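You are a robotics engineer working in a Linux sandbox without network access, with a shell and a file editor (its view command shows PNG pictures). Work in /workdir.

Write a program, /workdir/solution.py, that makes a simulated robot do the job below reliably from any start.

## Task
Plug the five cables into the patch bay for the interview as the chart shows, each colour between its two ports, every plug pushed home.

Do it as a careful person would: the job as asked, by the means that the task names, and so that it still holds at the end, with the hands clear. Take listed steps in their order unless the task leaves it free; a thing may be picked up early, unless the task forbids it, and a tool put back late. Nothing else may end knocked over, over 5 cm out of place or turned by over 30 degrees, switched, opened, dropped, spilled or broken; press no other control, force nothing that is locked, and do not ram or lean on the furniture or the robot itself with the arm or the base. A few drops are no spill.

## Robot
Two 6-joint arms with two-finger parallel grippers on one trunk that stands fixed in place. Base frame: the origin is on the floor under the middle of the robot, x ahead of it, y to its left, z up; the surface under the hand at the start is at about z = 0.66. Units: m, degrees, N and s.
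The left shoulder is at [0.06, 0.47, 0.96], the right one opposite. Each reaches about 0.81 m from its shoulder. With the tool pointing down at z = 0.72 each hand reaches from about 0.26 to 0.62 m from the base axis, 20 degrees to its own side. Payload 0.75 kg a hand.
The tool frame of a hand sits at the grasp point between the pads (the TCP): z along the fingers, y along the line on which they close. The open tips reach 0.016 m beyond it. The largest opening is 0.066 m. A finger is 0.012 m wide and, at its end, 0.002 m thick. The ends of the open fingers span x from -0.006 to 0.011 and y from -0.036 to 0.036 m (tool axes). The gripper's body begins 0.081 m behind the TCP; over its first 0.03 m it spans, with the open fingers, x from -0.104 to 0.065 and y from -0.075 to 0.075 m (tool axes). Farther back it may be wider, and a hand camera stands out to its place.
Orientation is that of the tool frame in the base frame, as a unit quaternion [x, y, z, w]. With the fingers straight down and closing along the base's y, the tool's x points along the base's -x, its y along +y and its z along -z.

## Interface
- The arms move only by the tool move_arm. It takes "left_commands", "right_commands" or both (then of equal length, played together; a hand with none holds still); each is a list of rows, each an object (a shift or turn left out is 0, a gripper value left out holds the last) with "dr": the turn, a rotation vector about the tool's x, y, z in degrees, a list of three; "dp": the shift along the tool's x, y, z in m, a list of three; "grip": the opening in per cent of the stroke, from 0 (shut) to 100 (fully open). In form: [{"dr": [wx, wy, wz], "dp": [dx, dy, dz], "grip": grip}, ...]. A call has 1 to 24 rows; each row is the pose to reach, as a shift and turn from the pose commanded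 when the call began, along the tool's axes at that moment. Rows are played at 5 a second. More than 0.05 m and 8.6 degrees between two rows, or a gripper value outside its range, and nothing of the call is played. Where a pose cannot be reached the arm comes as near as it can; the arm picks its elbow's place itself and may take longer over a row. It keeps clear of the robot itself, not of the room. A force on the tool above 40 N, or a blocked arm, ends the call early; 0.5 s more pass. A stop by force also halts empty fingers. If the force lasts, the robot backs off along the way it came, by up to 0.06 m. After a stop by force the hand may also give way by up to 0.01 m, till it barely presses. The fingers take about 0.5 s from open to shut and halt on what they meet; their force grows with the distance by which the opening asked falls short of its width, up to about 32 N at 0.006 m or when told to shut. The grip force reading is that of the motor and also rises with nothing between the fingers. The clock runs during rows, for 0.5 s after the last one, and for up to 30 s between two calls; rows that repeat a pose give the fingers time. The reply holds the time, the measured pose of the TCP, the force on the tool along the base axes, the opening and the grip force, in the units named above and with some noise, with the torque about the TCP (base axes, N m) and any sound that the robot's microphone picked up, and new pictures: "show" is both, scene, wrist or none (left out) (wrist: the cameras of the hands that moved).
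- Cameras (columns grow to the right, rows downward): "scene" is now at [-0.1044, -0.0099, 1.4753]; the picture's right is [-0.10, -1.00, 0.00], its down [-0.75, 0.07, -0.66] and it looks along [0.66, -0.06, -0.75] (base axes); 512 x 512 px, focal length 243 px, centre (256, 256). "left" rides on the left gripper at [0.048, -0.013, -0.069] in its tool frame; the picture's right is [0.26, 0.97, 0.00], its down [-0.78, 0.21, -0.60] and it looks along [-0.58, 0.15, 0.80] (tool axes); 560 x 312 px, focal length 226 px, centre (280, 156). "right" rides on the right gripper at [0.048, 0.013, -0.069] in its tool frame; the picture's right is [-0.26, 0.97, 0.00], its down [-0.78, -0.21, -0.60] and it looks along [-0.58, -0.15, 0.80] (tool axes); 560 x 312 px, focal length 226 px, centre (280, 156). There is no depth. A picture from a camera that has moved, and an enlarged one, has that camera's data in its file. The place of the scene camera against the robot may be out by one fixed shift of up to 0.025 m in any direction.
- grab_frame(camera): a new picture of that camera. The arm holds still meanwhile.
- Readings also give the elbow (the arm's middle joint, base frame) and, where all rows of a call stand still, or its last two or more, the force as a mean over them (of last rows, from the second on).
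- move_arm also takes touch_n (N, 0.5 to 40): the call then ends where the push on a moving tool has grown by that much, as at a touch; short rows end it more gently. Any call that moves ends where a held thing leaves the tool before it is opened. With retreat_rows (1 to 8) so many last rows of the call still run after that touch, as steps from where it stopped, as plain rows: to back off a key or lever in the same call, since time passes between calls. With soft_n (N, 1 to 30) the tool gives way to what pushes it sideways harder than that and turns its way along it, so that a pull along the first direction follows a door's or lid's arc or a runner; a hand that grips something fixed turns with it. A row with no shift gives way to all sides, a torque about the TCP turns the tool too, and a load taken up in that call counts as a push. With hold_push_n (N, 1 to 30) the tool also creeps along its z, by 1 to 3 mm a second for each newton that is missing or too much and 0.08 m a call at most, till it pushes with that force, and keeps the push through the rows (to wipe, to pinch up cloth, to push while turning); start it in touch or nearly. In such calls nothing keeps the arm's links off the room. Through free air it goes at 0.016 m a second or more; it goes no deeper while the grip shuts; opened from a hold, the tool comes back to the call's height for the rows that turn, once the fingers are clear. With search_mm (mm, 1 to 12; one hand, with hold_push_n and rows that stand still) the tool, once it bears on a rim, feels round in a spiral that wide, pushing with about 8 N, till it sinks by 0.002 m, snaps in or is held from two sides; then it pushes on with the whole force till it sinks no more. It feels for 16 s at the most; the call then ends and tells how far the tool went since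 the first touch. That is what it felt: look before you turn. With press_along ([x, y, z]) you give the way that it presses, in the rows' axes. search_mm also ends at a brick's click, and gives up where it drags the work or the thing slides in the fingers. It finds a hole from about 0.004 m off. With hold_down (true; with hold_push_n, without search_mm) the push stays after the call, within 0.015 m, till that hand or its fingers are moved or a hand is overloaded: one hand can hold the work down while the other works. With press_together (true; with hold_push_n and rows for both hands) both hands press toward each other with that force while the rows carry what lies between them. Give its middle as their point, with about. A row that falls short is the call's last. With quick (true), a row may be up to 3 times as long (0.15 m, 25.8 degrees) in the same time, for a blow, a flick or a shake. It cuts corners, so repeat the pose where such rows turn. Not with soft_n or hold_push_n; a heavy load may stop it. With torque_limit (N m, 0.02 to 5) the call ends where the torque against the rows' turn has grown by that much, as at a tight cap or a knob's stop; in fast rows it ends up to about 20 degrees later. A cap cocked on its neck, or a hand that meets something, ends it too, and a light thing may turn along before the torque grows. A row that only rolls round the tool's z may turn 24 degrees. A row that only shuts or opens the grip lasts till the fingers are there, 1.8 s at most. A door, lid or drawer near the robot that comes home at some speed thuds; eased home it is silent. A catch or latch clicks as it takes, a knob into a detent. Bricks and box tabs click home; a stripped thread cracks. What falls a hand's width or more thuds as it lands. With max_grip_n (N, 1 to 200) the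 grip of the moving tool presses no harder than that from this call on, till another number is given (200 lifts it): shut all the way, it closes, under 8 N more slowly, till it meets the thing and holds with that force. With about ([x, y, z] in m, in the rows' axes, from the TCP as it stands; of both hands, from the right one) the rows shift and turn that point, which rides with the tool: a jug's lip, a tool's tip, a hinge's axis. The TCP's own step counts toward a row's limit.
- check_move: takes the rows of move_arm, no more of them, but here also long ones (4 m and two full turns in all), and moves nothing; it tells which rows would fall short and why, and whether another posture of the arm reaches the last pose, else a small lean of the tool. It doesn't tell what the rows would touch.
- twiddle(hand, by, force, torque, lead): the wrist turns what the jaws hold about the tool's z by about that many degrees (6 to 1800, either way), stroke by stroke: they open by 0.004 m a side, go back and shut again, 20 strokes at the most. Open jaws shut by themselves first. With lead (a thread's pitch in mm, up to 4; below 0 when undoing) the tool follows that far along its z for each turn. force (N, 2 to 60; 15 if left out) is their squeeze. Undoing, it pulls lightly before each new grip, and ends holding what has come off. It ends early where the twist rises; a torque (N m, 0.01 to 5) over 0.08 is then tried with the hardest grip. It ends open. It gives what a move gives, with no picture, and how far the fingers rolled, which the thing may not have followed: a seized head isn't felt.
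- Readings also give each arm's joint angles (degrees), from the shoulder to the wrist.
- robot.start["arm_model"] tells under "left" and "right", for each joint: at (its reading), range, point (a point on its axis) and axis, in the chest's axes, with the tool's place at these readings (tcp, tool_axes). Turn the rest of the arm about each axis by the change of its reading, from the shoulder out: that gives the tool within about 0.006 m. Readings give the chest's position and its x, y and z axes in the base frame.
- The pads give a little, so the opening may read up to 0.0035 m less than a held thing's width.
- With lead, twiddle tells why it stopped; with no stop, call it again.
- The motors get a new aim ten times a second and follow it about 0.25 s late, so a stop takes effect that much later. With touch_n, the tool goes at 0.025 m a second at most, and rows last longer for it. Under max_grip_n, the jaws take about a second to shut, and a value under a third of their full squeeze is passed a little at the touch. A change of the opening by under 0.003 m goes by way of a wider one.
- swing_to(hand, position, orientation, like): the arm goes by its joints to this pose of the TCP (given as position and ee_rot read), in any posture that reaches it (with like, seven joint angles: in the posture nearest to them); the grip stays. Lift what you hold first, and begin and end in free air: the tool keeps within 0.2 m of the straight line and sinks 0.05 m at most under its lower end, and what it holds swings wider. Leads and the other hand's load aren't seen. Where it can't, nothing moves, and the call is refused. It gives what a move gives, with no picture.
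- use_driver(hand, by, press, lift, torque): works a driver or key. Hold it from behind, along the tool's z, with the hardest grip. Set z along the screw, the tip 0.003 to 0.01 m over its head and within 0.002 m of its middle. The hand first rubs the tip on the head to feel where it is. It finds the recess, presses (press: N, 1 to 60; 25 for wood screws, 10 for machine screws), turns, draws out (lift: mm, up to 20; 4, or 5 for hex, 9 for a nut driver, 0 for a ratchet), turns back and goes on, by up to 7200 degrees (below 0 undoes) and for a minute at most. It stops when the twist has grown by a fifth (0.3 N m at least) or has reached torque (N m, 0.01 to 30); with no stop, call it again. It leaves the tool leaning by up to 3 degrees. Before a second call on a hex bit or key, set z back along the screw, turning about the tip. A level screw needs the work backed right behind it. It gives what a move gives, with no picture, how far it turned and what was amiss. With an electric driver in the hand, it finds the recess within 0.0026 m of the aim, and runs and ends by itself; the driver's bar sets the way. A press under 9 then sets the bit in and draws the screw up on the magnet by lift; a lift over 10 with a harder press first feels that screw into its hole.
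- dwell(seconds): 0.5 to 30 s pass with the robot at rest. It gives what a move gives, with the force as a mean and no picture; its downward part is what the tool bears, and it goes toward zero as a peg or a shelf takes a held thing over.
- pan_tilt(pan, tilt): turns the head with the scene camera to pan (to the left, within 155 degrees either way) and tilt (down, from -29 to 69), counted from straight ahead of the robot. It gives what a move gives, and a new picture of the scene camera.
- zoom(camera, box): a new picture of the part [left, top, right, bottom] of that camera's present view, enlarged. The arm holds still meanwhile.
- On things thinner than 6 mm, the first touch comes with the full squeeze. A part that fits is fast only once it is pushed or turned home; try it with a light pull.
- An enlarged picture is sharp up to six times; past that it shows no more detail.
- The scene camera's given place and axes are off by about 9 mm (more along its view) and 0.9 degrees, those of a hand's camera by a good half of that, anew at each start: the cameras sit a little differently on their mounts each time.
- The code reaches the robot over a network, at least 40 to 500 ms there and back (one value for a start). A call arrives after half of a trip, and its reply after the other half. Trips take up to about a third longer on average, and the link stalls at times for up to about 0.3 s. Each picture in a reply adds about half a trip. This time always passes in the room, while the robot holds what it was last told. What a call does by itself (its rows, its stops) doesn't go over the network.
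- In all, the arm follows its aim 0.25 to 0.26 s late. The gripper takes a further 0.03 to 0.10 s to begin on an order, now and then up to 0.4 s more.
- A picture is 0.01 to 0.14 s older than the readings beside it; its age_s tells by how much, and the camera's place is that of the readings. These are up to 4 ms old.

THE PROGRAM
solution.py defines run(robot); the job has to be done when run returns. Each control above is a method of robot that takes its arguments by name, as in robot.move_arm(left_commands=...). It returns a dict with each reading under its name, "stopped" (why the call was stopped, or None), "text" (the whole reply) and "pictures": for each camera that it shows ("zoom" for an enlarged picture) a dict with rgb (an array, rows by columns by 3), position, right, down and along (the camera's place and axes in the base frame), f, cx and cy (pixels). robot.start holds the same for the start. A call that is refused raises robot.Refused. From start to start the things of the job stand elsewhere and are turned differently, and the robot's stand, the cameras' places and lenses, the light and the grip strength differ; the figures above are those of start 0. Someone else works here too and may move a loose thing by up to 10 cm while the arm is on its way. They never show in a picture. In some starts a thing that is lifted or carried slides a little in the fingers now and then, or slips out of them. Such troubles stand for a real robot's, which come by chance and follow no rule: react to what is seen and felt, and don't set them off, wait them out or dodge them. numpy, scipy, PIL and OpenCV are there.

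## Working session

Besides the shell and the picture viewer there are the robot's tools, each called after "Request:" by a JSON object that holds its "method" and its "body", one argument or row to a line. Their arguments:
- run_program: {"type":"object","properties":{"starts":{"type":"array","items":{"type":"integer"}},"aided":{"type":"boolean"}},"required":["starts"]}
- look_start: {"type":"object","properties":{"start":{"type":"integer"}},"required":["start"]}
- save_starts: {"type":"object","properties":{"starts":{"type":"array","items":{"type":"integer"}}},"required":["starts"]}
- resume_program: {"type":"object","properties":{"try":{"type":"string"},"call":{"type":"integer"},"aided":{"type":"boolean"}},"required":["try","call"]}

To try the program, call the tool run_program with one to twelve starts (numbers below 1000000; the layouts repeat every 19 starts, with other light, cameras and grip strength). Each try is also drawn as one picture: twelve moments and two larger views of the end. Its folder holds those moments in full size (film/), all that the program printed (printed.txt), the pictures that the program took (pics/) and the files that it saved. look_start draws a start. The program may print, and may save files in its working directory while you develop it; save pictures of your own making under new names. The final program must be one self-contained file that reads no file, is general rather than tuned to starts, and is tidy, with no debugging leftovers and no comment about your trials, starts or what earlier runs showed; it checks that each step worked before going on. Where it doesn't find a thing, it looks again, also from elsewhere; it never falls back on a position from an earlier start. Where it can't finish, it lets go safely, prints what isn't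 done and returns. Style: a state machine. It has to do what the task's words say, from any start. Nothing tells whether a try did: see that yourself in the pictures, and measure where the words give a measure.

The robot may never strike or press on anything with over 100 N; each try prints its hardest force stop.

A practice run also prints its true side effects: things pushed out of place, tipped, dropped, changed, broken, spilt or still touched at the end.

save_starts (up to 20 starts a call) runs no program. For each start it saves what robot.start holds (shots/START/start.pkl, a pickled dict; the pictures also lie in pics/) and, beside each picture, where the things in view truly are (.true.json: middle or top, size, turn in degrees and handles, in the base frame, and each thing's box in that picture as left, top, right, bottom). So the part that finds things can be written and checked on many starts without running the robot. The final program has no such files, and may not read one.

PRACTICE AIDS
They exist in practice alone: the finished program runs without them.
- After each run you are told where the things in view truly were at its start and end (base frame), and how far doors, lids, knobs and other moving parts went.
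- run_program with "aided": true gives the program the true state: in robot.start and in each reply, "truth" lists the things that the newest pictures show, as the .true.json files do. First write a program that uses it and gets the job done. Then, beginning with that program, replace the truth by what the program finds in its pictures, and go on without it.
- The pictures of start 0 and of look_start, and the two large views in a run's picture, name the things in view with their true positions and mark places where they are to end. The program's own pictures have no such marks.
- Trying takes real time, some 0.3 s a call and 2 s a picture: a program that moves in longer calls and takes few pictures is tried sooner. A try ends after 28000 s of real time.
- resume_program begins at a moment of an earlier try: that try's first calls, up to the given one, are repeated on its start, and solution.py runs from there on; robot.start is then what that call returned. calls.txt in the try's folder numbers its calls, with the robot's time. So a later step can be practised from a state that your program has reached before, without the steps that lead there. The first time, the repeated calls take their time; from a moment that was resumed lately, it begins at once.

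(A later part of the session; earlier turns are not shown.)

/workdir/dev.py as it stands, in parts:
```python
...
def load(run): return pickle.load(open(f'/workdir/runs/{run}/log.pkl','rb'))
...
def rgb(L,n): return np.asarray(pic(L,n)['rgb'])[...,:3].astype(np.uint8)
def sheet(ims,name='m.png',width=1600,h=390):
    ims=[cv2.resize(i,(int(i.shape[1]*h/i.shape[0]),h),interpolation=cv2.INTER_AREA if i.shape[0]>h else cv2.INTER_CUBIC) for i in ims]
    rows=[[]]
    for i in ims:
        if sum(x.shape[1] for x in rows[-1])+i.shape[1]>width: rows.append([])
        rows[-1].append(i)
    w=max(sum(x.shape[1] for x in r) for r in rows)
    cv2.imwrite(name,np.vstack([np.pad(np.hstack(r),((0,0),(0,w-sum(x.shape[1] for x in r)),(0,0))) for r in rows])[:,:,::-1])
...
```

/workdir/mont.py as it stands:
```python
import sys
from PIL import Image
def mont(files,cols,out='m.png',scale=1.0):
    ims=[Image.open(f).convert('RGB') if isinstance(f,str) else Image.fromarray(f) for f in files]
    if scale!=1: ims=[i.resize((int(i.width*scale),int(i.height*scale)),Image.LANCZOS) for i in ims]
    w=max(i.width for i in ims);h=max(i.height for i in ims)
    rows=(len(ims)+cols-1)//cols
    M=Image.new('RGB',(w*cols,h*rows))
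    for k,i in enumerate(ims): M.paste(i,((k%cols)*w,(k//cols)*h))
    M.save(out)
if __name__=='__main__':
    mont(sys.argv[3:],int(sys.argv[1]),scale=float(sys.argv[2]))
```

```bash
cd /workdir && sed -n '/#544 .*route/,/#560 /p' runs/017_start0/printed.txt | cut -c1-190; sed -n '/#512 .*route/,/#528 /p' runs/017_start9/printed.txt | cut -c1-190;  sed -n '/#88 /,/#104 /p' runs/017_start3/printed.txt | cut -c1-190; grep -h gripped runs/017_start*/printed.txt | awk '{print $5}' | sort | tr '\n' ' '
```

```text
749 #544 r route purple 1 pin 0 5 left 14.24 [0.543 -0.576 0.668] [0.779 -0.627 -0.002] [-12.8 49.8 77.7 -3.4 48.4 28.1]
749 #544 - === pick 
753 #545 r travel 0 [0.561 -0.589 0.796] [-12.4 41.0 79.4 -3.1 55.5 28.0]
754 #547 r spot [[9.2 5.1 -1.2]] 0.9323
754 #547 r travel 0 [0.576 -0.590 0.724] [-12.6 53.0 71.4 -1.8 53.7 27.9]
756 #549 r sight [-2.9 -2.0 4.5] [-0.383 -0.466 0.095] 67.02 0.8263 1 | true-seen [-3.1 2.6 1.0]
758 #550 r settle [-1.1 0.3 -0.6] [-0.001 0.290 0.062]
758 #551 r sight [-0.744 -0.434 0.484] [-0.6 -0.4 -2.4] 61.11 0.6882 1 | true-seen [-2.3 3.1 1.0]
760 #552 r settle [0.1 0.4 2.2] [0.137 -0.238 0.052]
761 #553 r settle [0.2 0.5 2.0] [-0.173 0.244 -0.096]
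761 #554 r sight [-0.301 -0.171 -0.110] [-0.032 -0.142 0.875] 55.93 0.6532 1 | true-seen [-2.0 3.3 0.9]
763 #555 r settle [1.4 0.5 7.8] [-0.106 -0.128 -0.218]
764 #556 r settle [1.8 0.5 7.9] [-0.105 -0.129 -0.432]
765 #557 r gripped 0 [0.0 0.8 6.8]
Setback in pick: the fingers did not close on the purple plug
766 #558 - === recover 
771 #562 r travel 0 [0.400 -0.470 0.940] [-0.0 1.0 112.4 0.0 66.7 -0.1]
773 #563 - === inspect 
773 #564 - scene bay [0.484 -0.112 0.705] [-0.066 0.042 -0.383] 0.7173 106.7
773 #564 - gap 3 yellow [0.450 0.225 0.010] 81.4 1
773 #564 - gap 9 yellow [0.490 -0.048 -0.000] 83.18 1
773 #564 - gap 4 blue [0.600 0.128 -0.003] 84.4 1
773 #564 - gap 6 blue [1.5 0.0 -0.0] 84.95 1
773 #564 - gap 5 red [0.389 0.061 0.008] 81.64 1
773 #564 - gap 7 red [0.593 -0.125 0.005] 81.16 1
773 #564 - gap 8 green [0.434 -0.124 0.012] 78.11 1
773 #564 - gap 2 green [0.579 -0.139 0.009] 80.61 1
773 #564 - gap 10 purple [0.256 0.155 -0.024] 82.04 1
773 #564 - === choose 
773 #564 - === plan 
773 #565 r route purple 1 barrel 0 32 right 14.37 [0.536 -0.578 0.668] [0.745 -0.667 -0.008] [-2.5 39.2 113.2 -82.9 19.8 117.3]
773 #565 - === pick 
777 #566 r travel 0 [0.485 -0.532 0.778] [1.4 26.5 121.1 -68.5 22.9 105.4]
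779 #568 r spot [[-1.2 2.6 -3.4]] 2.512
779 #568 r travel 0 [0.510 -0.553 0.714] [-1.3 40.0 113.8 -88.3 21.3 124.4]
781 #570 r sight [-3.9 -1.3 4.3] [-0.3 -0.3 -3.3] 69.59 0.8975 0.9901 | true-seen [8.2 4.0 2.9]
783 #571 r settle [0.8 1.5 -0.6] [0.091 -0.213 -0.218]
783 #572 r sight [2.2 -0.1 0.8] [0.124 0.110 0.433] 64.57 0.882 0.9961 | true-seen [6.0 4.1 2.1]
785 #573 r settle [0.216 0.351 -0.256] [0.355 -0.121 -0.126]
785 #574 r sight [-0.390 -0.068 0.462] [-0.061 -0.069 0.061] 49.28 0.9177 0.8348 | true-seen [6.4 4.1 1.6]
787 #575 r settle [1.5 1.3 1.7] [0.010 -0.128 0.386]
788 #576 r settle [2.4 1.0 1.6] [-0.154 -0.486 0.002]
789 #577 r gripped 0.0129 [-1.7 0.9 3.1]
792 #579 r held [0.8 -0.1 11.4] 32 [-0.9 0.4 -1.4] 1 40.34 0.7868 | true-seen [5.6 5.2 1.3]
792 #579 - === approach 
792 #579 r travel 0 [0.400 0.051 0.815] [63.0 47.1 70.9 -33.1 37.3 90.6]
800 #582 r bay [-1.3 4.5 -6.3] [2.1 1.5 -0.3] 305.1 0.6576 67.38
800 #583 r held [-0.3 0.8 12.1] 30.32 [-0.124 -0.333 -0.211] 3 32.55 0.8912 | true-seen [-1.3 0.4 -1.6]
800 #583 r travel 0 [0.405 0.047 0.761] [61.6 52.4 72.0 -34.6 29.7 94.0]
802 #585 r follow [0.562 -0.830 0.814] [0.032 -0.665 -0.176] 58.6 0.9607
804 #586 r settle [-1.7 -1.4 -2.4] [-0.265 0.074 0.169]
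806 #587 r settle [-0.6 -0.5 -1.3] [-0.024 -0.028 0.098]
806 #588 r follow [1.1 -0.2 -0.0] [0.050 -0.038 -0.018] 28.96 0.9049
806 #589 r held [-0.0 0.2 11.6] 30.08 [0.179 -0.282 0.307] 1 36.13 0.8741 | true-seen [-1.6 1.3 -2.3]
806 #589 r follow [-0.139 -0.110 0.127] [-0.021 -0.027 -0.012] 19.97 0.8685
808 #590 - === insert 
809 #591 r creep [-4.6 -0.6 -1.3]
810 #592 r creep [-4.9 -0.1 -1.8]
812 #593 r creep [-3.6 0.5 1.6]
813 #594 r creep [-5.0 -1.2 -0.2]
814 #595 r creep [-4.4 0.9 1.0]
816 #596 r creep [-4.3 -1.5 -2.0]
816 #597 r held [0.9 -0.4 11.7] 30.43 [0.092 0.072 0.157] 1 38.25 0.8783 | true-seen [-1.7 1.2 -3.0]
816 #597 r follow [0.572 0.293 0.532] [-0.016 -0.035 0.003] 30.15 0.9137
816 #597 r lined [-5.6 -2.1 -3.4] [0.131 -0.393] True | true mid [-5.0 -2.0 -4.0] yaw 1 tilt 1 bay [0.565 -0.110 0.704]
818 #598 r creep [-3.1 0.7 1.3]
819 #599 r creep [-4.0 1.6 2.1]
821 #600 r creep [-4.9 -0.4 -0.0]
821 #601 r held [0.4 -0.0 11.6] 30.61 [-0.050 -0.183 -0.086] 1 39.43 0.9002 | true-seen [-1.9 1.3 -2.8]
821 #601 r follow [-0.201 0.060 -0.196] [-0.026 -0.051 0.009] 33.21 0.8975
821 #601 r lined [-4.2 -0.4 0.7] [-0.303 -0.213] True | true mid [-4.0 0.0 0.0] yaw 0 tilt 1 bay [0.565 -0.110 0.704]
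823 #602 r push 0 [0.501 -0.183 -0.806] [-2.3 -4.5 2.1] 
824 #603 r push 0 [1.9 0.1 -1.0] [-3.7 -5.8 2.7] 
825 #604 r push 0 [2.0 0.3 -1.2] [-5.9 -7.9 3.5] 
826 #605 r push 2 [6.7 -0.5 0.1] [-1.9 1.3 -1.5] 
828 #606 r push 2 [10.0 -0.3 -0.2] [-5.1 -5.1 1.2] 
829 #607 r push 2 [11.7 -0.2 -0.2] [-9.1 -7.1 3.5] 
830 #608 r push 2 [13.7 -0.0 -0.0] [-7.4 -6.8 2.0] 
830 #609 r push 2 [15.8 -0.1 0.0] [-7.3 -5.4 2.7] 
832 #610 r push 2 [17.1 0.1 0.1] [-9.1 -7.0 3.4] 
832 #611 r push 2 [17.6 0.1 0.0] [-9.9 -8.6 6.8] 
835 #612 r push 4 [19.4 0.6 -0.9] [-14.1 -10.2 9.3] 
836 #613 r push 4 [19.4 0.7 -1.0] [-16.6 -13.6 9.5] 
839 #614 r push 6 [19.7 0.8 -1.4] [-20.6 -15.7 11.3] 
842 #615 r push 8 [20.0 0.5 -1.1] [-17.2 -7.3 -1.5] 
845 #616 r push 10 [25.2 -0.2 1.9] [-15.6 -5.9 -4.6] 
847 #617 r push 10 [32.3 0.1 0.9] [-24.1 -14.6 8.9] snap
851 #618 r pushed 32.28 True | true mid [31.0 1.0 0.0] yaw -1 tilt 0 bay [0.566 -0.110 0.704]
851 #618 - === release 
856 #622 - === inspect 
856 #622 r travel 0 [0.400 -0.470 0.940] [-0.0 1.0 112.4 0.0 66.7 -0.1]
858 #624 - scene bay [0.484 -0.111 0.705] [-0.081 0.063 -0.672] 0.7042 109.3
858 #624 - gap 3 yellow [0.523 0.190 0.010] 81.07 1
858 #624 - gap 9 yellow [0.400 -0.082 0.004] 83.19 1
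858 #624 - gap 4 blue [0.563 0.122 0.011] 83.4 1
858 #624 - gap 6 blue [1.6 0.0 0.0] 86.28 1
858 #624 - gap 5 red [0.550 0.116 0.005] 82.24 1
858 #624 - gap 7 red [0.548 -0.126 0.022] 81.15 1
858 #624 - gap 8 green [0.465 -0.059 -0.002] 80.29 1
858 #624 - gap 2 green [0.549 0.412 0.023] 79.14 1
858 #624 - gap 10 purple [0.421 -0.029 0.020] 79.3 1
858 #624 - gap 1 purple [0.651 -0.364 0.009] 79.38 1
858 #624 - === choose 
858 #624 - === finish 
All five cables are plugged in as the chart shows.






























                                                                                                                                                                                              
630 #512 r route purple 1 pin 0 5 left 13.44 [0.488 -0.495 0.668] [0.847 -0.531 0.012] [-3.5 40.1 98.7 -5.3 36.6 32.6]
630 #512 - === pick 
634 #513 r travel 0 [0.506 -0.505 0.796] [-3.0 30.1 100.3 -4.5 44.9 32.0]
635 #515 r spot [[-10.5 9.4 -5.6]] 1.359
635 #515 r travel 0 [0.503 -0.504 0.719] [-3.9 41.8 96.9 -1.5 40.6 33.8]
637 #517 r sight [-0.9 -1.5 8.2] [-0.130 -0.244 0.680] 55.75 0.7511 1 | true-seen [-2.7 0.9 1.1]
638 #518 r settle [0.114 -0.448 0.298] [0.010 0.100 0.176]
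638 #519 r sight [-0.148 -0.022 0.643] [-0.2 -0.1 -1.6] 58.58 0.7644 1 | true-seen [-2.5 1.0 0.8]
640 #520 r settle [0.4 0.6 3.3] [-0.133 -0.154 -0.088]
640 #521 r settle [0.7 0.7 3.2] [0.012 -0.082 -0.089]
640 #522 r sight [0.509 -0.312 0.094] [-0.131 -0.124 -0.342] 55.5 0.7053 1 | true-seen [-3.0 1.3 0.7]
642 #523 r stop stopped in row 1 (right hand): the force on the tool changed by as much as was asked; the commanded pose now l
643 #524 r gripped 0 [1.000 0.100 0.600]
Setback in pick: the fingers did not close on the purple plug
644 #525 - === recover 
649 #529 r travel 0 [0.400 -0.470 0.940] [-0.0 1.0 112.4 -0.0 66.6 -0.1]
650 #530 - === inspect 
650 #531 - scene bay [0.443 -0.065 0.707] [-0.235 0.124 0.563] 0.7348 95.43
650 #531 - gap 3 yellow [0.546 0.176 -0.008] 81.5 1
650 #531 - gap 4 blue [0.607 0.109 0.005] 82.9 1
650 #531 - gap 6 blue [1.3 -0.2 -0.0] 85.34 1
650 #531 - gap 5 red [0.433 0.131 -0.004] 81.73 1
650 #531 - gap 7 red [0.328 0.052 -0.010] 81.57 1
650 #531 - gap 8 green [0.928 -0.071 0.008] 79.54 1
650 #531 - gap 2 green [0.333 0.208 0.003] 82.02 1
650 #531 - gap 10 purple [0.921 0.027 0.006] 80.77 1
650 #531 - === choose 
650 #531 - === plan 
650 #532 r route purple 1 barrel 0 32 right 13.99 [0.484 -0.493 0.668] [0.852 -0.523 0.021] [9.9 34.8 128.3 68.6 -23.3 -30.6]
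650 #532 - === pick 
654 #533 r travel 0 [0.423 -0.455 0.777] [15.2 20.7 136.0 89.3 -23.8 -47.6]
657 #535 r spot [[-9.4 6.0 -3.3]] 2.542
657 #535 r travel 0 [0.446 -0.466 0.714] [13.6 36.0 128.6 73.9 -27.0 -28.0]
658 #537 r sight [-5.0 -0.8 5.2] [-0.1 -0.2 -3.6] 63.26 0.7495 0.98 | true-seen [-0.4 4.0 2.3]
660 #538 r settle [1.1 0.7 -0.8] [0.132 -0.108 0.133]
660 #539 r sight [0.860 0.630 0.194] [-0.038 -0.049 -0.073] 53.29 0.798 0.9754 | true-seen [-1.2 3.4 2.2]
662 #540 r settle [0.991 0.775 -0.080] [0.025 -0.262 0.310]
662 #541 r sight [0.016 -0.332 0.449] [0.000 0.001 -0.033] 43.36 0.7846 0.8763 | true-seen [-1.2 3.7 1.7]
663 #542 r settle [1.2 1.1 1.9] [0.053 -0.303 0.548]
664 #543 r settle [2.5 1.1 1.8] [-0.080 -0.293 0.141]
665 #544 r gripped 0.0129 [-2.9 0.7 4.1]
668 #546 r held [1.2 -0.0 10.8] 32 [0.045 0.455 0.068] 3 31.08 0.6309 | true-seen [-1.9 4.9 2.1]
668 #546 - === approach 
668 #546 r travel 0 [0.356 0.096 0.818] [68.8 48.8 69.3 140.0 -34.0 -76.3]
675 #549 r bay [-12.2 8.4 -11.6] [4.0 3.5 -2.4] 238.5 0.5571 62.3
675 #550 r held [0.4 0.2 11.9] 32.08 [-0.182 -0.483 -0.289] 3 24.44 0.8045 | true-seen [-6.8 -0.9 -3.9]
675 #550 r travel 0 [0.362 0.097 0.766] [67.4 54.5 68.7 138.7 -27.5 -69.0]
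678 #552 r follow [-2.2 -0.5 0.4] [-0.2 -1.2 0.1] 53.83 0.8544
679 #553 r settle [0.6 -2.2 -2.8] [-0.243 0.338 0.062]
680 #554 r settle [2.1 1.6 2.5] [0.174 -0.155 -0.204]
680 #555 r follow [1.1 0.6 -0.7] [-0.058 -0.087 -0.103] 46.15 0.8876
680 #556 r held [0.9 0.3 11.3] 31.74 [0.189 -0.155 0.302] 3 31.09 0.774 | true-seen [-6.4 -0.9 -4.8]
680 #556 r follow [0.855 0.222 -0.147] [0.026 -0.068 -0.035] 36.01 0.8374
683 #557 - === insert 
684 #558 r creep [-5.4 -1.0 -1.6]
685 #559 r creep [-3.8 -0.8 -1.0]
687 #560 r creep [-4.7 -0.3 -1.0]
688 #561 r creep [-4.6 0.0 0.5]
688 #562 r held [0.8 0.0 11.1] 32.1 [-0.017 0.129 -0.027] 3 30.55 0.6458 | true-seen [-6.2 -1.2 -4.6]
688 #562 r follow [0.468 -0.253 0.068] [0.018 -0.100 -0.020] 42.67 0.8533
688 #562 r lined [-5.1 0.0 0.5] [0.078 0.023] True | true mid [-5.0 -1.0 0.0] yaw 1 tilt 1 bay [0.516 -0.060 0.704]
690 #563 r push 0 [-0.153 0.220 -0.914] [-2.2 -3.8 1.4] 
691 #564 r push 0 [1.3 0.6 -0.6] [-2.8 -4.0 3.0] 
692 #565 r push 0 [1.7 0.4 -0.3] [-3.0 -6.1 3.0] 
694 #566 r push 2 [5.7 -0.1 0.3] [-2.1 -2.4 1.1] 
695 #567 r push 2 [9.7 0.2 0.1] [-2.4 -2.3 0.7] 
696 #568 r push 2 [11.2 0.4 -0.0] [-6.1 -8.2 4.3] 
697 #569 r push 2 [11.5 0.7 -0.3] [-7.5 -8.7 3.8] 
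699 #570 r push 4 [14.3 0.9 -0.9] [-8.6 -6.9 3.9] 
701 #571 r push 4 [15.2 0.9 -1.0] [-2.7 5.2 -6.7] 
704 #572 r push 6 [19.1 0.0 1.0] [-7.5 -2.1 -4.5] 
706 #573 r push 6 [20.2 0.8 -0.1] [-13.7 -12.1 6.8] 
708 #574 r push 8 [21.8 2.0 -2.1] [-19.0 -14.9 9.0] 
711 #575 r push 8 [22.1 1.6 -1.9] [-11.5 -3.3 -2.0] 
713 #576 r push 10 [27.3 0.8 0.9] [-13.8 -4.6 -7.2] 
714 #577 r push 10 [27.4 1.3 0.4] [-16.6 -10.3 -3.3] 
716 #578 r push 10 [31.6 2.3 1.2] [-11.1 0.3 -11.4] 
717 #579 r push 10 [31.8 2.7 1.2] [-12.7 -2.4 -8.4] 
719 #580 r push 10 [33.1 2.9 1.2] [-12.1 1.0 -8.7] 
720 #581 r push 10 [33.1 2.9 1.2] [-11.4 1.1 -8.7] 
721 #582 r push 10 [33.3 3.1 1.0] [-11.3 1.6 -6.7] 
723 #583 r push 10 [33.4 3.4 0.9] [-10.4 1.5 -8.2] 
727 #584 r pushed 33.41 False | true mid [24.2 -0.4 1.0] yaw 0 tilt -1 bay [0.519 -0.059 0.704]
727 #584 - === release 
732 #588 - === inspect 
732 #588 r travel 0 [0.400 -0.470 0.940] [-0.0 1.0 112.4 -0.0 66.6 -0.1]
735 #590 - scene bay [0.447 -0.062 0.707] [-0.249 0.135 -0.665] 0.723 93.8
735 #590 - gap 3 yellow [0.436 0.045 0.005] 80.41 1
735 #590 - gap 4 blue [0.567 0.086 -0.001] 85.82 1
735 #590 - gap 6 blue [1.4 -0.2 0.0] 83.92 1
735 #590 - gap 5 red [0.411 0.162 0.016] 80.82 1
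735 #590 - gap 7 red [0.326 0.038 -0.005] 82.74 1
735 #590 - gap 8 green [0.888 -0.082 0.003] 80.77 1
735 #590 - gap 2 green [0.510 0.410 0.006] 82.37 1
735 #590 - gap 10 purple [1.1 -0.1 0.0] 79.72 1
735 #590 - gap 1 purple [6.0 0.4 0.0] 81.18 1
735 #590 - === choose 
735 #590 - === grip_again 
737 #591 l travel 0 [0.364 0.101 0.818] [61.7 29.2 103.9 -46.1 39.9 95.4]
739 #593 l bay [20.4 28.3 2.0] [-4.2 2.7 9.4] 277.4 0.6606 63.12
739 #593 l travel 0 [0.386 0.118 0.760] [57.9 38.2 99.9 -45.3 38.5 102.6]
741 #595 l follow [0.7 1.3 0.9] [0.186 -0.633 0.205] 69.09 0.8857
741 #595 l travel 0 [0.401 0.121 0.745] [56.2 41.2 98.2 -47.7 37.2 103.7]
742 #597 l follow [0.495 0.310 0.325] [-0.059 -0.126 0.056] 49.61 0.9541
742 #598 l sight [-1.2 -0.9 1.1] [-0.2 0.9 -1.5] 54.78 0.6209 1 | true-seen [-5.6 -19.7 0.7]
744 #599 l settle [0.402 -0.427 -0.411] [0.125 -0.019 0.163]
744 #600 l sight [-1.1 -2.8 -0.1] [-0.010 -0.008 -0.166] 79.84 0.6671 1 | true-seen [-4.5 -16.9 0.8]
745 #601 l settle [-1.0 -1.3 -1.5] [0.133 0.067 0.163]
746 #602 l settle [1.3 -1.7 -1.4] [-0.282 0.027 -0.059]
746 #603 l sight [0.334 -0.155 -0.084] [-0.026 0.161 0.062] 65.23 0.6471 1 | true-seen [-4.9 -16.8 0.9]
748 #604 l settle [-0.381 -0.761 -0.690] [-0.144 -0.011 -0.307]
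748 #605 l gripped 0.0137 [-4.2 2.7 3.6]
748 #606 l follow [0.419 -0.181 0.181] [-0.161 -0.031 -0.008] 16.71 0.8356
750 #607 l push 0 [22.9 0.1 -1.8] [0.1 -2.7 -2.1] 
752 #608 l push 2 [23.1 -0.1 -1.2] [-9.0 3.6 0.2] 
755 #609 l push 4 [24.0 -0.3 -1.3] [-9.8 5.1 5.3] 
757 #610 l push 6 [25.3 -0.3 -1.0] [-13.1 5.6 -2.0] 
758 #611 l push 6 [26.1 -0.3 -0.5] [-13.3 6.6 -4.4] 
760 #612 l push 8 [29.4 -0.2 -0.8] [-18.5 8.7 6.3] snap
762 #613 l pushed 29.39 True | true mid [30.2 0.6 0.0] yaw 0 tilt 0 bay [0.519 -0.059 0.704]
762 #613 - === release 
767 #617 - === inspect 
767 #617 l travel 0 [0.400 0.470 0.940] [0.0 1.0 112.4 0.0 66.6 -0.0]
769 #619 - scene bay [0.447 -0.062 0.707] [-0.282 0.147 -0.693] 0.7111 94.87
769 #619 - gap 3 yellow [0.477 0.202 0.007] 82.05 1
769 #619 - gap 4 blue [0.537 0.087 0.013] 85.65 1
769 #619 - gap 6 blue [1.4 -0.1 0.0] 84.27 1
769 #619 - gap 5 red [0.498 0.167 0.009] 81.94 1
769 #619 - gap 7 red [0.354 0.055 0.002] 82.74 1
769 #619 - gap 8 green [0.920 -0.048 0.006] 79.6 1
769 #619 - gap 2 green [0.477 0.377 0.025] 82.28 1
769 #619 - gap 10 purple [1.2 -0.1 0.0] 81.52 1
769 #619 - gap 1 purple [0.568 0.376 0.035] 78.77 1
769 #619 - === choose 
769 #619 - === plan 
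772 #623 r travel 0 [0.370 -0.150 0.860] [40.2 35.3 78.9 12.9 81.6 36.5]
775 #626 r travel 0 [0.400 -0.470 0.940] [-0.0 1.0 112.4 -0.0 66.6 -0.1]
778 #628 l travel 0 [0.370 0.150 0.860] [40.2 35.3 78.9 12.9 81.6 36.5]
781 #631 l travel 0 [0.400 0.470 0.940] [0.0 1.0 112.4 0.0 66.6 -0.0]
784 #633 r travel 0 [0.370 -0.400 0.860] [10.5 17.2 109.9 3.7 72.6 8.7]
786 #636 r travel 0 [0.400 -0.470 0.940] [-0.0 1.0 112.4 -0.0 66.6 -0.1]
788 #638 l travel 0 [0.370 0.400 0.860] [10.5 17.2 110.0 3.8 72.6 8.7]
790 #641 l travel 0 [0.400 0.470 0.940] [0.0 1.0 112.4 0.0 66.6 -0.0]
792 #643 r travel 0 [0.370 -0.300 0.860] [30.1 8.8 120.0 -3.4 46.9 32.3]
795 #646 r travel 0 [0.400 -0.470 0.940] [-0.0 1.0 112.4 -0.0 66.6 -0.1]
798 #648 l travel 0 [0.370 0.300 0.860] [30.2 8.8 120.1 -3.4 46.9 32.3]
Setback in plan: no loose yellow plug is in sight
800 #651 - === recover 
805 #655 l travel 0 [0.400 0.470 0.940] [0.0 1.0 112.4 0.0 66.6 -0.0]
806 #656 - === inspect 
806 #657 - scene bay [0.447 -0.062 0.707] [-0.288 0.143 -0.694] 0.712 95.75
806 #657 - gap 3 yellow [0.514 0.205 0.009] 82.03 1
806 #657 - gap 4 blue [0.571 0.102 -0.002] 85.01 1
806 #657 - gap 6 blue [1.4 -0.1 -0.0] 84.59 1
806 #657 - gap 5 red [0.453 0.178 0.011] 81.75 1
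806 #657 - gap 7 red [0.315 0.059 0.003] 82.12 1
806 #657 - gap 8 green [0.894 -0.034 0.004] 80.12 1
806 #657 - gap 2 green [0.435 0.363 0.005] 82.21 1
806 #657 - gap 10 purple [1.1 -0.1 0.0] 81.23 1
806 #657 - gap 1 purple [0.534 0.367 0.033] 80.64 1
806 #657 - === choose 
806 #657 - === plan 
809 #661 r travel 0 [0.370 -0.150 0.860] [40.2 35.3 78.9 12.9 81.6 36.5]
812 #664 r travel 0 [0.400 -0.470 0.940] [-0.0 1.0 112.4 -0.0 66.6 -0.1]
815 #666 l travel 0 [0.370 0.150 0.860] [40.2 35.3 78.9 12.9 81.6 36.5]
818 #669 l travel 0 [0.400 0.470 0.940] [0.0 1.0 112.4 0.0 66.6 -0.0]
820 #671 r travel 0 [0.370 -0.400 0.860] [10.5 17.2 109.9 3.7 72.6 8.7]
823 #674 r travel 0 [0.400 -0.470 0.940] [-0.0 1.0 112.4 -0.0 66.6 -0.1]
825 #676 l travel 0 [0.370 0.400 0.860] [10.5 17.2 110.0 3.8 72.6 8.7]
827 #679 l travel 0 [0.400 0.470 0.940] [0.0 1.0 112.4 0.0 66.6 -0.0]
829 #681 r travel 0 [0.370 -0.300 0.860] [30.1 8.8 120.0 -3.4 46.9 32.3]
832 #684 r travel 0 [0.400 -0.470 0.940] [-0.0 1.0 112.4 -0.0 66.6 -0.1]
834 #686 l travel 0 [0.370 0.300 0.860] [30.2 8.8 120.1 -3.4 46.9 32.3]
Setback in plan: no loose yellow plug is in sight
837 #689 - === recover 
841 #693 l travel 0 [0.400 0.470 0.940] [0.0 1.0 112.4 0.0 66.6 -0.0]
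843 #694 - === inspect 
843 #695 - scene bay [0.447 -0.062 0.707] [-0.277 0.146 -0.688] 0.7092 93.92
843 #695 - gap 3 yellow [0.473 0.172 0.013] 81.66 1
843 #695 - gap 4 blue [0.573 0.076 0.012] 86.04 1
843 #695 - gap 6 blue [1.4 -0.1 0.0] 84.47 1
843 #695 - gap 5 red [0.481 0.148 0.007] 81.7 1
843 #695 - gap 7 red [0.360 0.045 0.004] 82.75 1
843 #695 - gap 8 green [0.862 -0.067 0.022] 80.27 1
843 #695 - gap 2 green [0.433 0.346 0.007] 82.88 1
843 #695 - gap 10 purple [1.1 -0.1 0.0] 80.18 1
843 #695 - gap 1 purple [0.607 0.371 0.016] 80.08 1
843 #695 - === choose 
843 #695 - === finish 
Not done: the yellow plug at TRACK 4






























                                                                                                                                                                                              
106 #88 - offered [18.9 10.9 -8.9] [-1.5 5.2 11.0] 72.93 1
106 #88 - offered [97.2 -56.5 -111.8] [-2.2 -0.4 -15.9] 76.68 1
106 #88 r travel 0 [0.351 0.028 0.886] [68.6 30.5 93.7 -63.1 30.1 115.6]
107 #90 r sight [-16.0 0.7 6.6] [0.7 2.7 -9.9] 56.9 0.7095 0.975 | true-seen [-0.8 -7.1 -3.2]
109 #91 r settle [-0.542 0.331 -0.525] [-0.116 -0.018 0.146]
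109 #92 r sight [1.8 -2.6 -3.0] [0.059 -0.292 -0.836] 63.34 0.5873 1 | true-seen [-2.7 -4.4 -1.1]
111 #93 r settle [-2.0 -1.1 -0.2] [-0.113 0.353 -0.066]
111 #94 r settle [-0.565 -0.171 -0.395] [0.053 0.132 -0.188]
111 #95 r sight [-0.3 0.1 -1.3] [-0.014 0.001 0.945] 48.14 0.6259 0.9962 | true-seen [-2.4 -4.5 0.0]
113 #96 r settle [-0.711 -0.688 -0.013] [0.048 -0.041 -0.142]
114 #97 r gripped 0.0133 [-1.8 -3.4 0.7]
117 #100 l travel 0 [0.400 0.470 0.940] [-0.0 1.0 112.4 -0.0 66.6 -0.0]
120 #102 r held [2.7 0.2 19.4] 32 [20.1 0.1 19.4] 3 27.45 0.5374 | true-seen [-2.3 -8.3 14.1]
120 #102 - === lay_down 
120 #102 r travel 0 [0.380 -0.160 0.767] [57.5 32.5 116.1 -76.0 32.3 124.7]
126 #104 r settle [-0.4 2.5 0.8] [0.142 0.079 0.291]
0 0 0.0047 0.0047 0.0047 0.0047 0.005 0.005 0.005 0.005 0.005 0.0051 0.0051 0.0051 0.0051 0.0053 0.0126 0.0126 0.0126 0.0126 0.0129 0.0129 0.0129 0.0129 0.0129 0.0129 0.0129 0.0129 0.0129 0.0129 0.0129 0.0129 0.0129 0.0129 0.0129 0.0129 0.0129 0.0129 0.0129 0.0129 0.0129 0.0129 0.0129 0.0129 0.0129 0.013 0.013 0.0133 0.0133 0.0133 0.0134 0.0137 0.0137 0.0137 0.0137 0.0137 0.0137 0.0137 0.017 
```

```bash
cd /workdir && python - <<'E'
from dev import *
L=load('017_start0'); a=[rgb(L,n) for n in (547,554)]
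L=load('017_start9'); a+=[rgb(L,n) for n in (515,522)]
L=load('017_start3'); a+=[rgb(L,n) for n in (88,95,102)]
sheet(a,h=300,width=1650)
E
```

```text
(no output)
```

View /workdir/m.png

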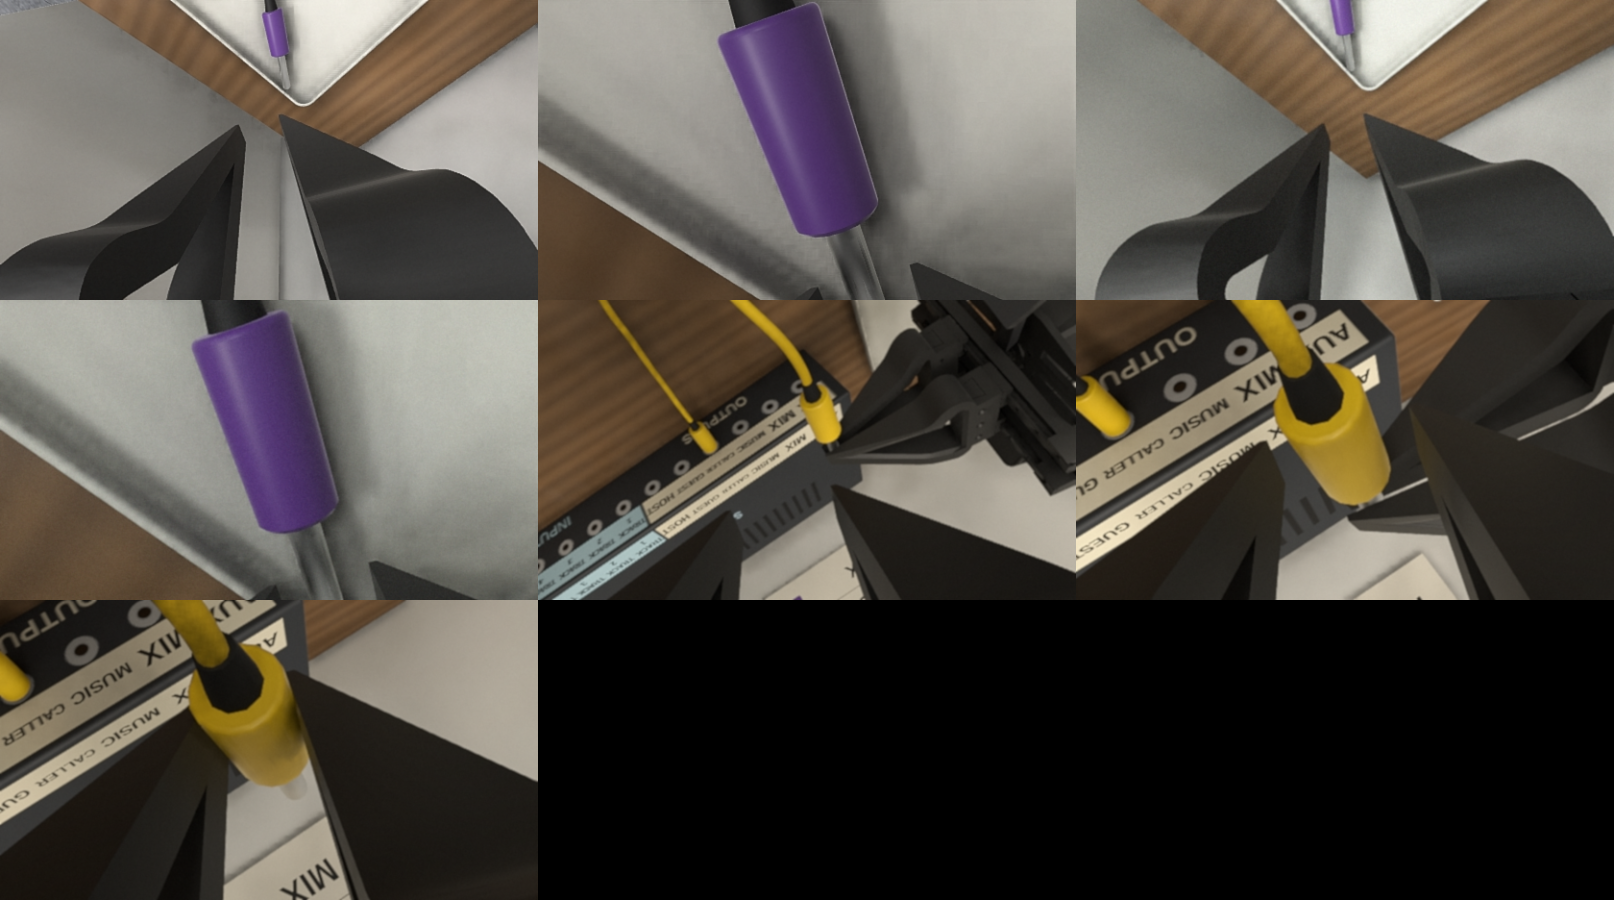

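```bash
cd /workdir && sed -n '/#502 /,/#546 /p' runs/017_start4/printed.txt | grep -v -e follow -e 'creep' | cut -c1-170 | head -34; python - <<'E'
from dev import *
L=load('017_start4')
print(np.array(L[0]['start']['arm_model']['right']['range']))
E
grep -n -i -A1 refus runs/017_start4/calls.txt | sed -n 1,12p | cut -c1-300
```

```text
889 #502 r bay [-8.6 51.3 0.0] [0.372 0.592 0.486] 140.3 0.6982 22.07
889 #503 r held [0.1 -0.2 9.1] 32.15 [-0.177 -0.359 -0.287] 1 42.17 0.7958 | true-seen [-5.7 -5.3 -2.5]
889 #503 r travel 0 [0.415 -0.230 0.762] [43.3 28.9 121.4 104.8 -20.9 -67.7]
894 #506 r settle [1.8 2.1 3.4] [0.546 -0.509 -0.257]
896 #507 r settle [1.7 1.4 2.4] [0.000 -0.408 0.426]
896 #509 r held [-0.3 -0.1 9.7] 31.82 [-3.8 0.4 -7.2] 3 29.59 0.6969 | true-seen [-4.4 -4.9 -1.2]
900 #510 - === insert 
908 #517 r held [-0.1 0.1 8.8] 23.69 [-3.2 0.2 -9.6] 2 36.12 0.7638 | true-seen [-6.2 -5.5 -2.8]
908 #517 r lined [-8.7 6.1 9.3] [1.2 10.4] True | true mid [-9.0 42.0 4.0] yaw 1 tilt 10 bay [0.565 -0.110 0.704]
916 #524 r held [-0.0 0.1 8.8] 13.53 [-0.6 1.1 -2.7] 3 38.55 0.7382 | true-seen [-8.7 -4.0 -2.1]
916 #524 r lined [-4.8 6.4 4.2] [2.0 3.1] False | true mid [-8.0 43.0 4.0] yaw 2 tilt 3 bay [0.565 -0.110 0.704]
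925 #531 r held [-0.4 0.3 8.8] 10.78 [-0.4 0.3 -2.8] 3 44.13 0.7448 | true-seen [-9.3 -3.6 -2.0]
925 #531 r lined [-4.1 5.5 4.1] [1.1 3.1] False | true mid [-8.0 43.0 4.0] yaw 1 tilt 2 bay [0.565 -0.110 0.704]
934 #538 r held [0.2 0.1 8.8] 7.984 [-0.3 -0.4 -2.7] 1 44.56 0.7619 | true-seen [-9.4 -4.1 -2.0]
934 #538 r lined [-5.0 4.8 4.2] [0.7 3.2] False | true mid [-9.0 42.0 4.0] yaw 1 tilt 3 bay [0.565 -0.110 0.704]
Setback in insert: the purple plug does not line up with its port
934 #538 - === recover 
939 #541 r held [-1.6 -0.1 10.0] 5.294 [0.6 -0.3 -14.9] 3 41.81 0.6498 | true-seen [-10.8 -3.3 -1.0]
939 #541 - === lay_down 
939 #541 r travel 1 [0.390 -0.420 0.745] [7.8 29.7 116.5 1.9 43.6 6.3]
939 #541 r refused [36.0 28.2 114.4 172.1 -29.6 -135.0] [8.8 12.3 124.4 1.9 53.0 7.5]
939 #541 r travel 1 [0.390 -0.420 0.745] [7.8 29.7 116.5 1.9 43.6 6.3]
942 #542 r refused [39.8 13.9 120.3 172.9 -39.4 -132.8] [7.8 29.7 116.5 1.9 43.6 6.3]
942 #542 r travel 1 [0.390 -0.420 0.745] [7.8 29.7 116.5 1.9 43.6 6.3]
942 #542 r refused [39.8 13.9 120.3 172.9 -39.4 -132.8] [25.8 4.5 124.2 -6.4 42.5 30.2]
942 #542 r travel 2 [0.390 -0.420 0.745] [7.8 29.7 116.5 1.9 43.6 6.3]
944 #543 r refused [39.9 13.8 120.4 173.0 -39.8 -132.6] [8.8 12.3 124.4 1.9 53.0 7.5]
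944 #543 r travel 3 [0.390 -0.420 0.745] [7.8 29.7 116.5 1.9 43.6 6.3]
946 #544 r refused [39.9 13.8 120.4 173.0 -39.9 -132.6] [25.8 4.5 124.2 -6.4 42.5 30.2]
Setback in lay_down: the right arm finds no free way
946 #544 - === recover 
946 #545 r held [-2.2 -0.1 10.3] -9.711 [0.3 -0.3 -1.6] 3 36.53 0.6194 | true-seen [-11.1 -3.4 -0.6]
946 #545 - === lay_down 
946 #545 r travel 0 [0.390 -0.420 0.746] [7.7 30.3 115.2 2.1 45.8 6.0]
[[-175.  175.]
 [-104.   70.]
 [   0.    0.]
 [   2.  178.]
 [-175.  175.]
 [-105.  126.]
 [-175.  175.]]
```

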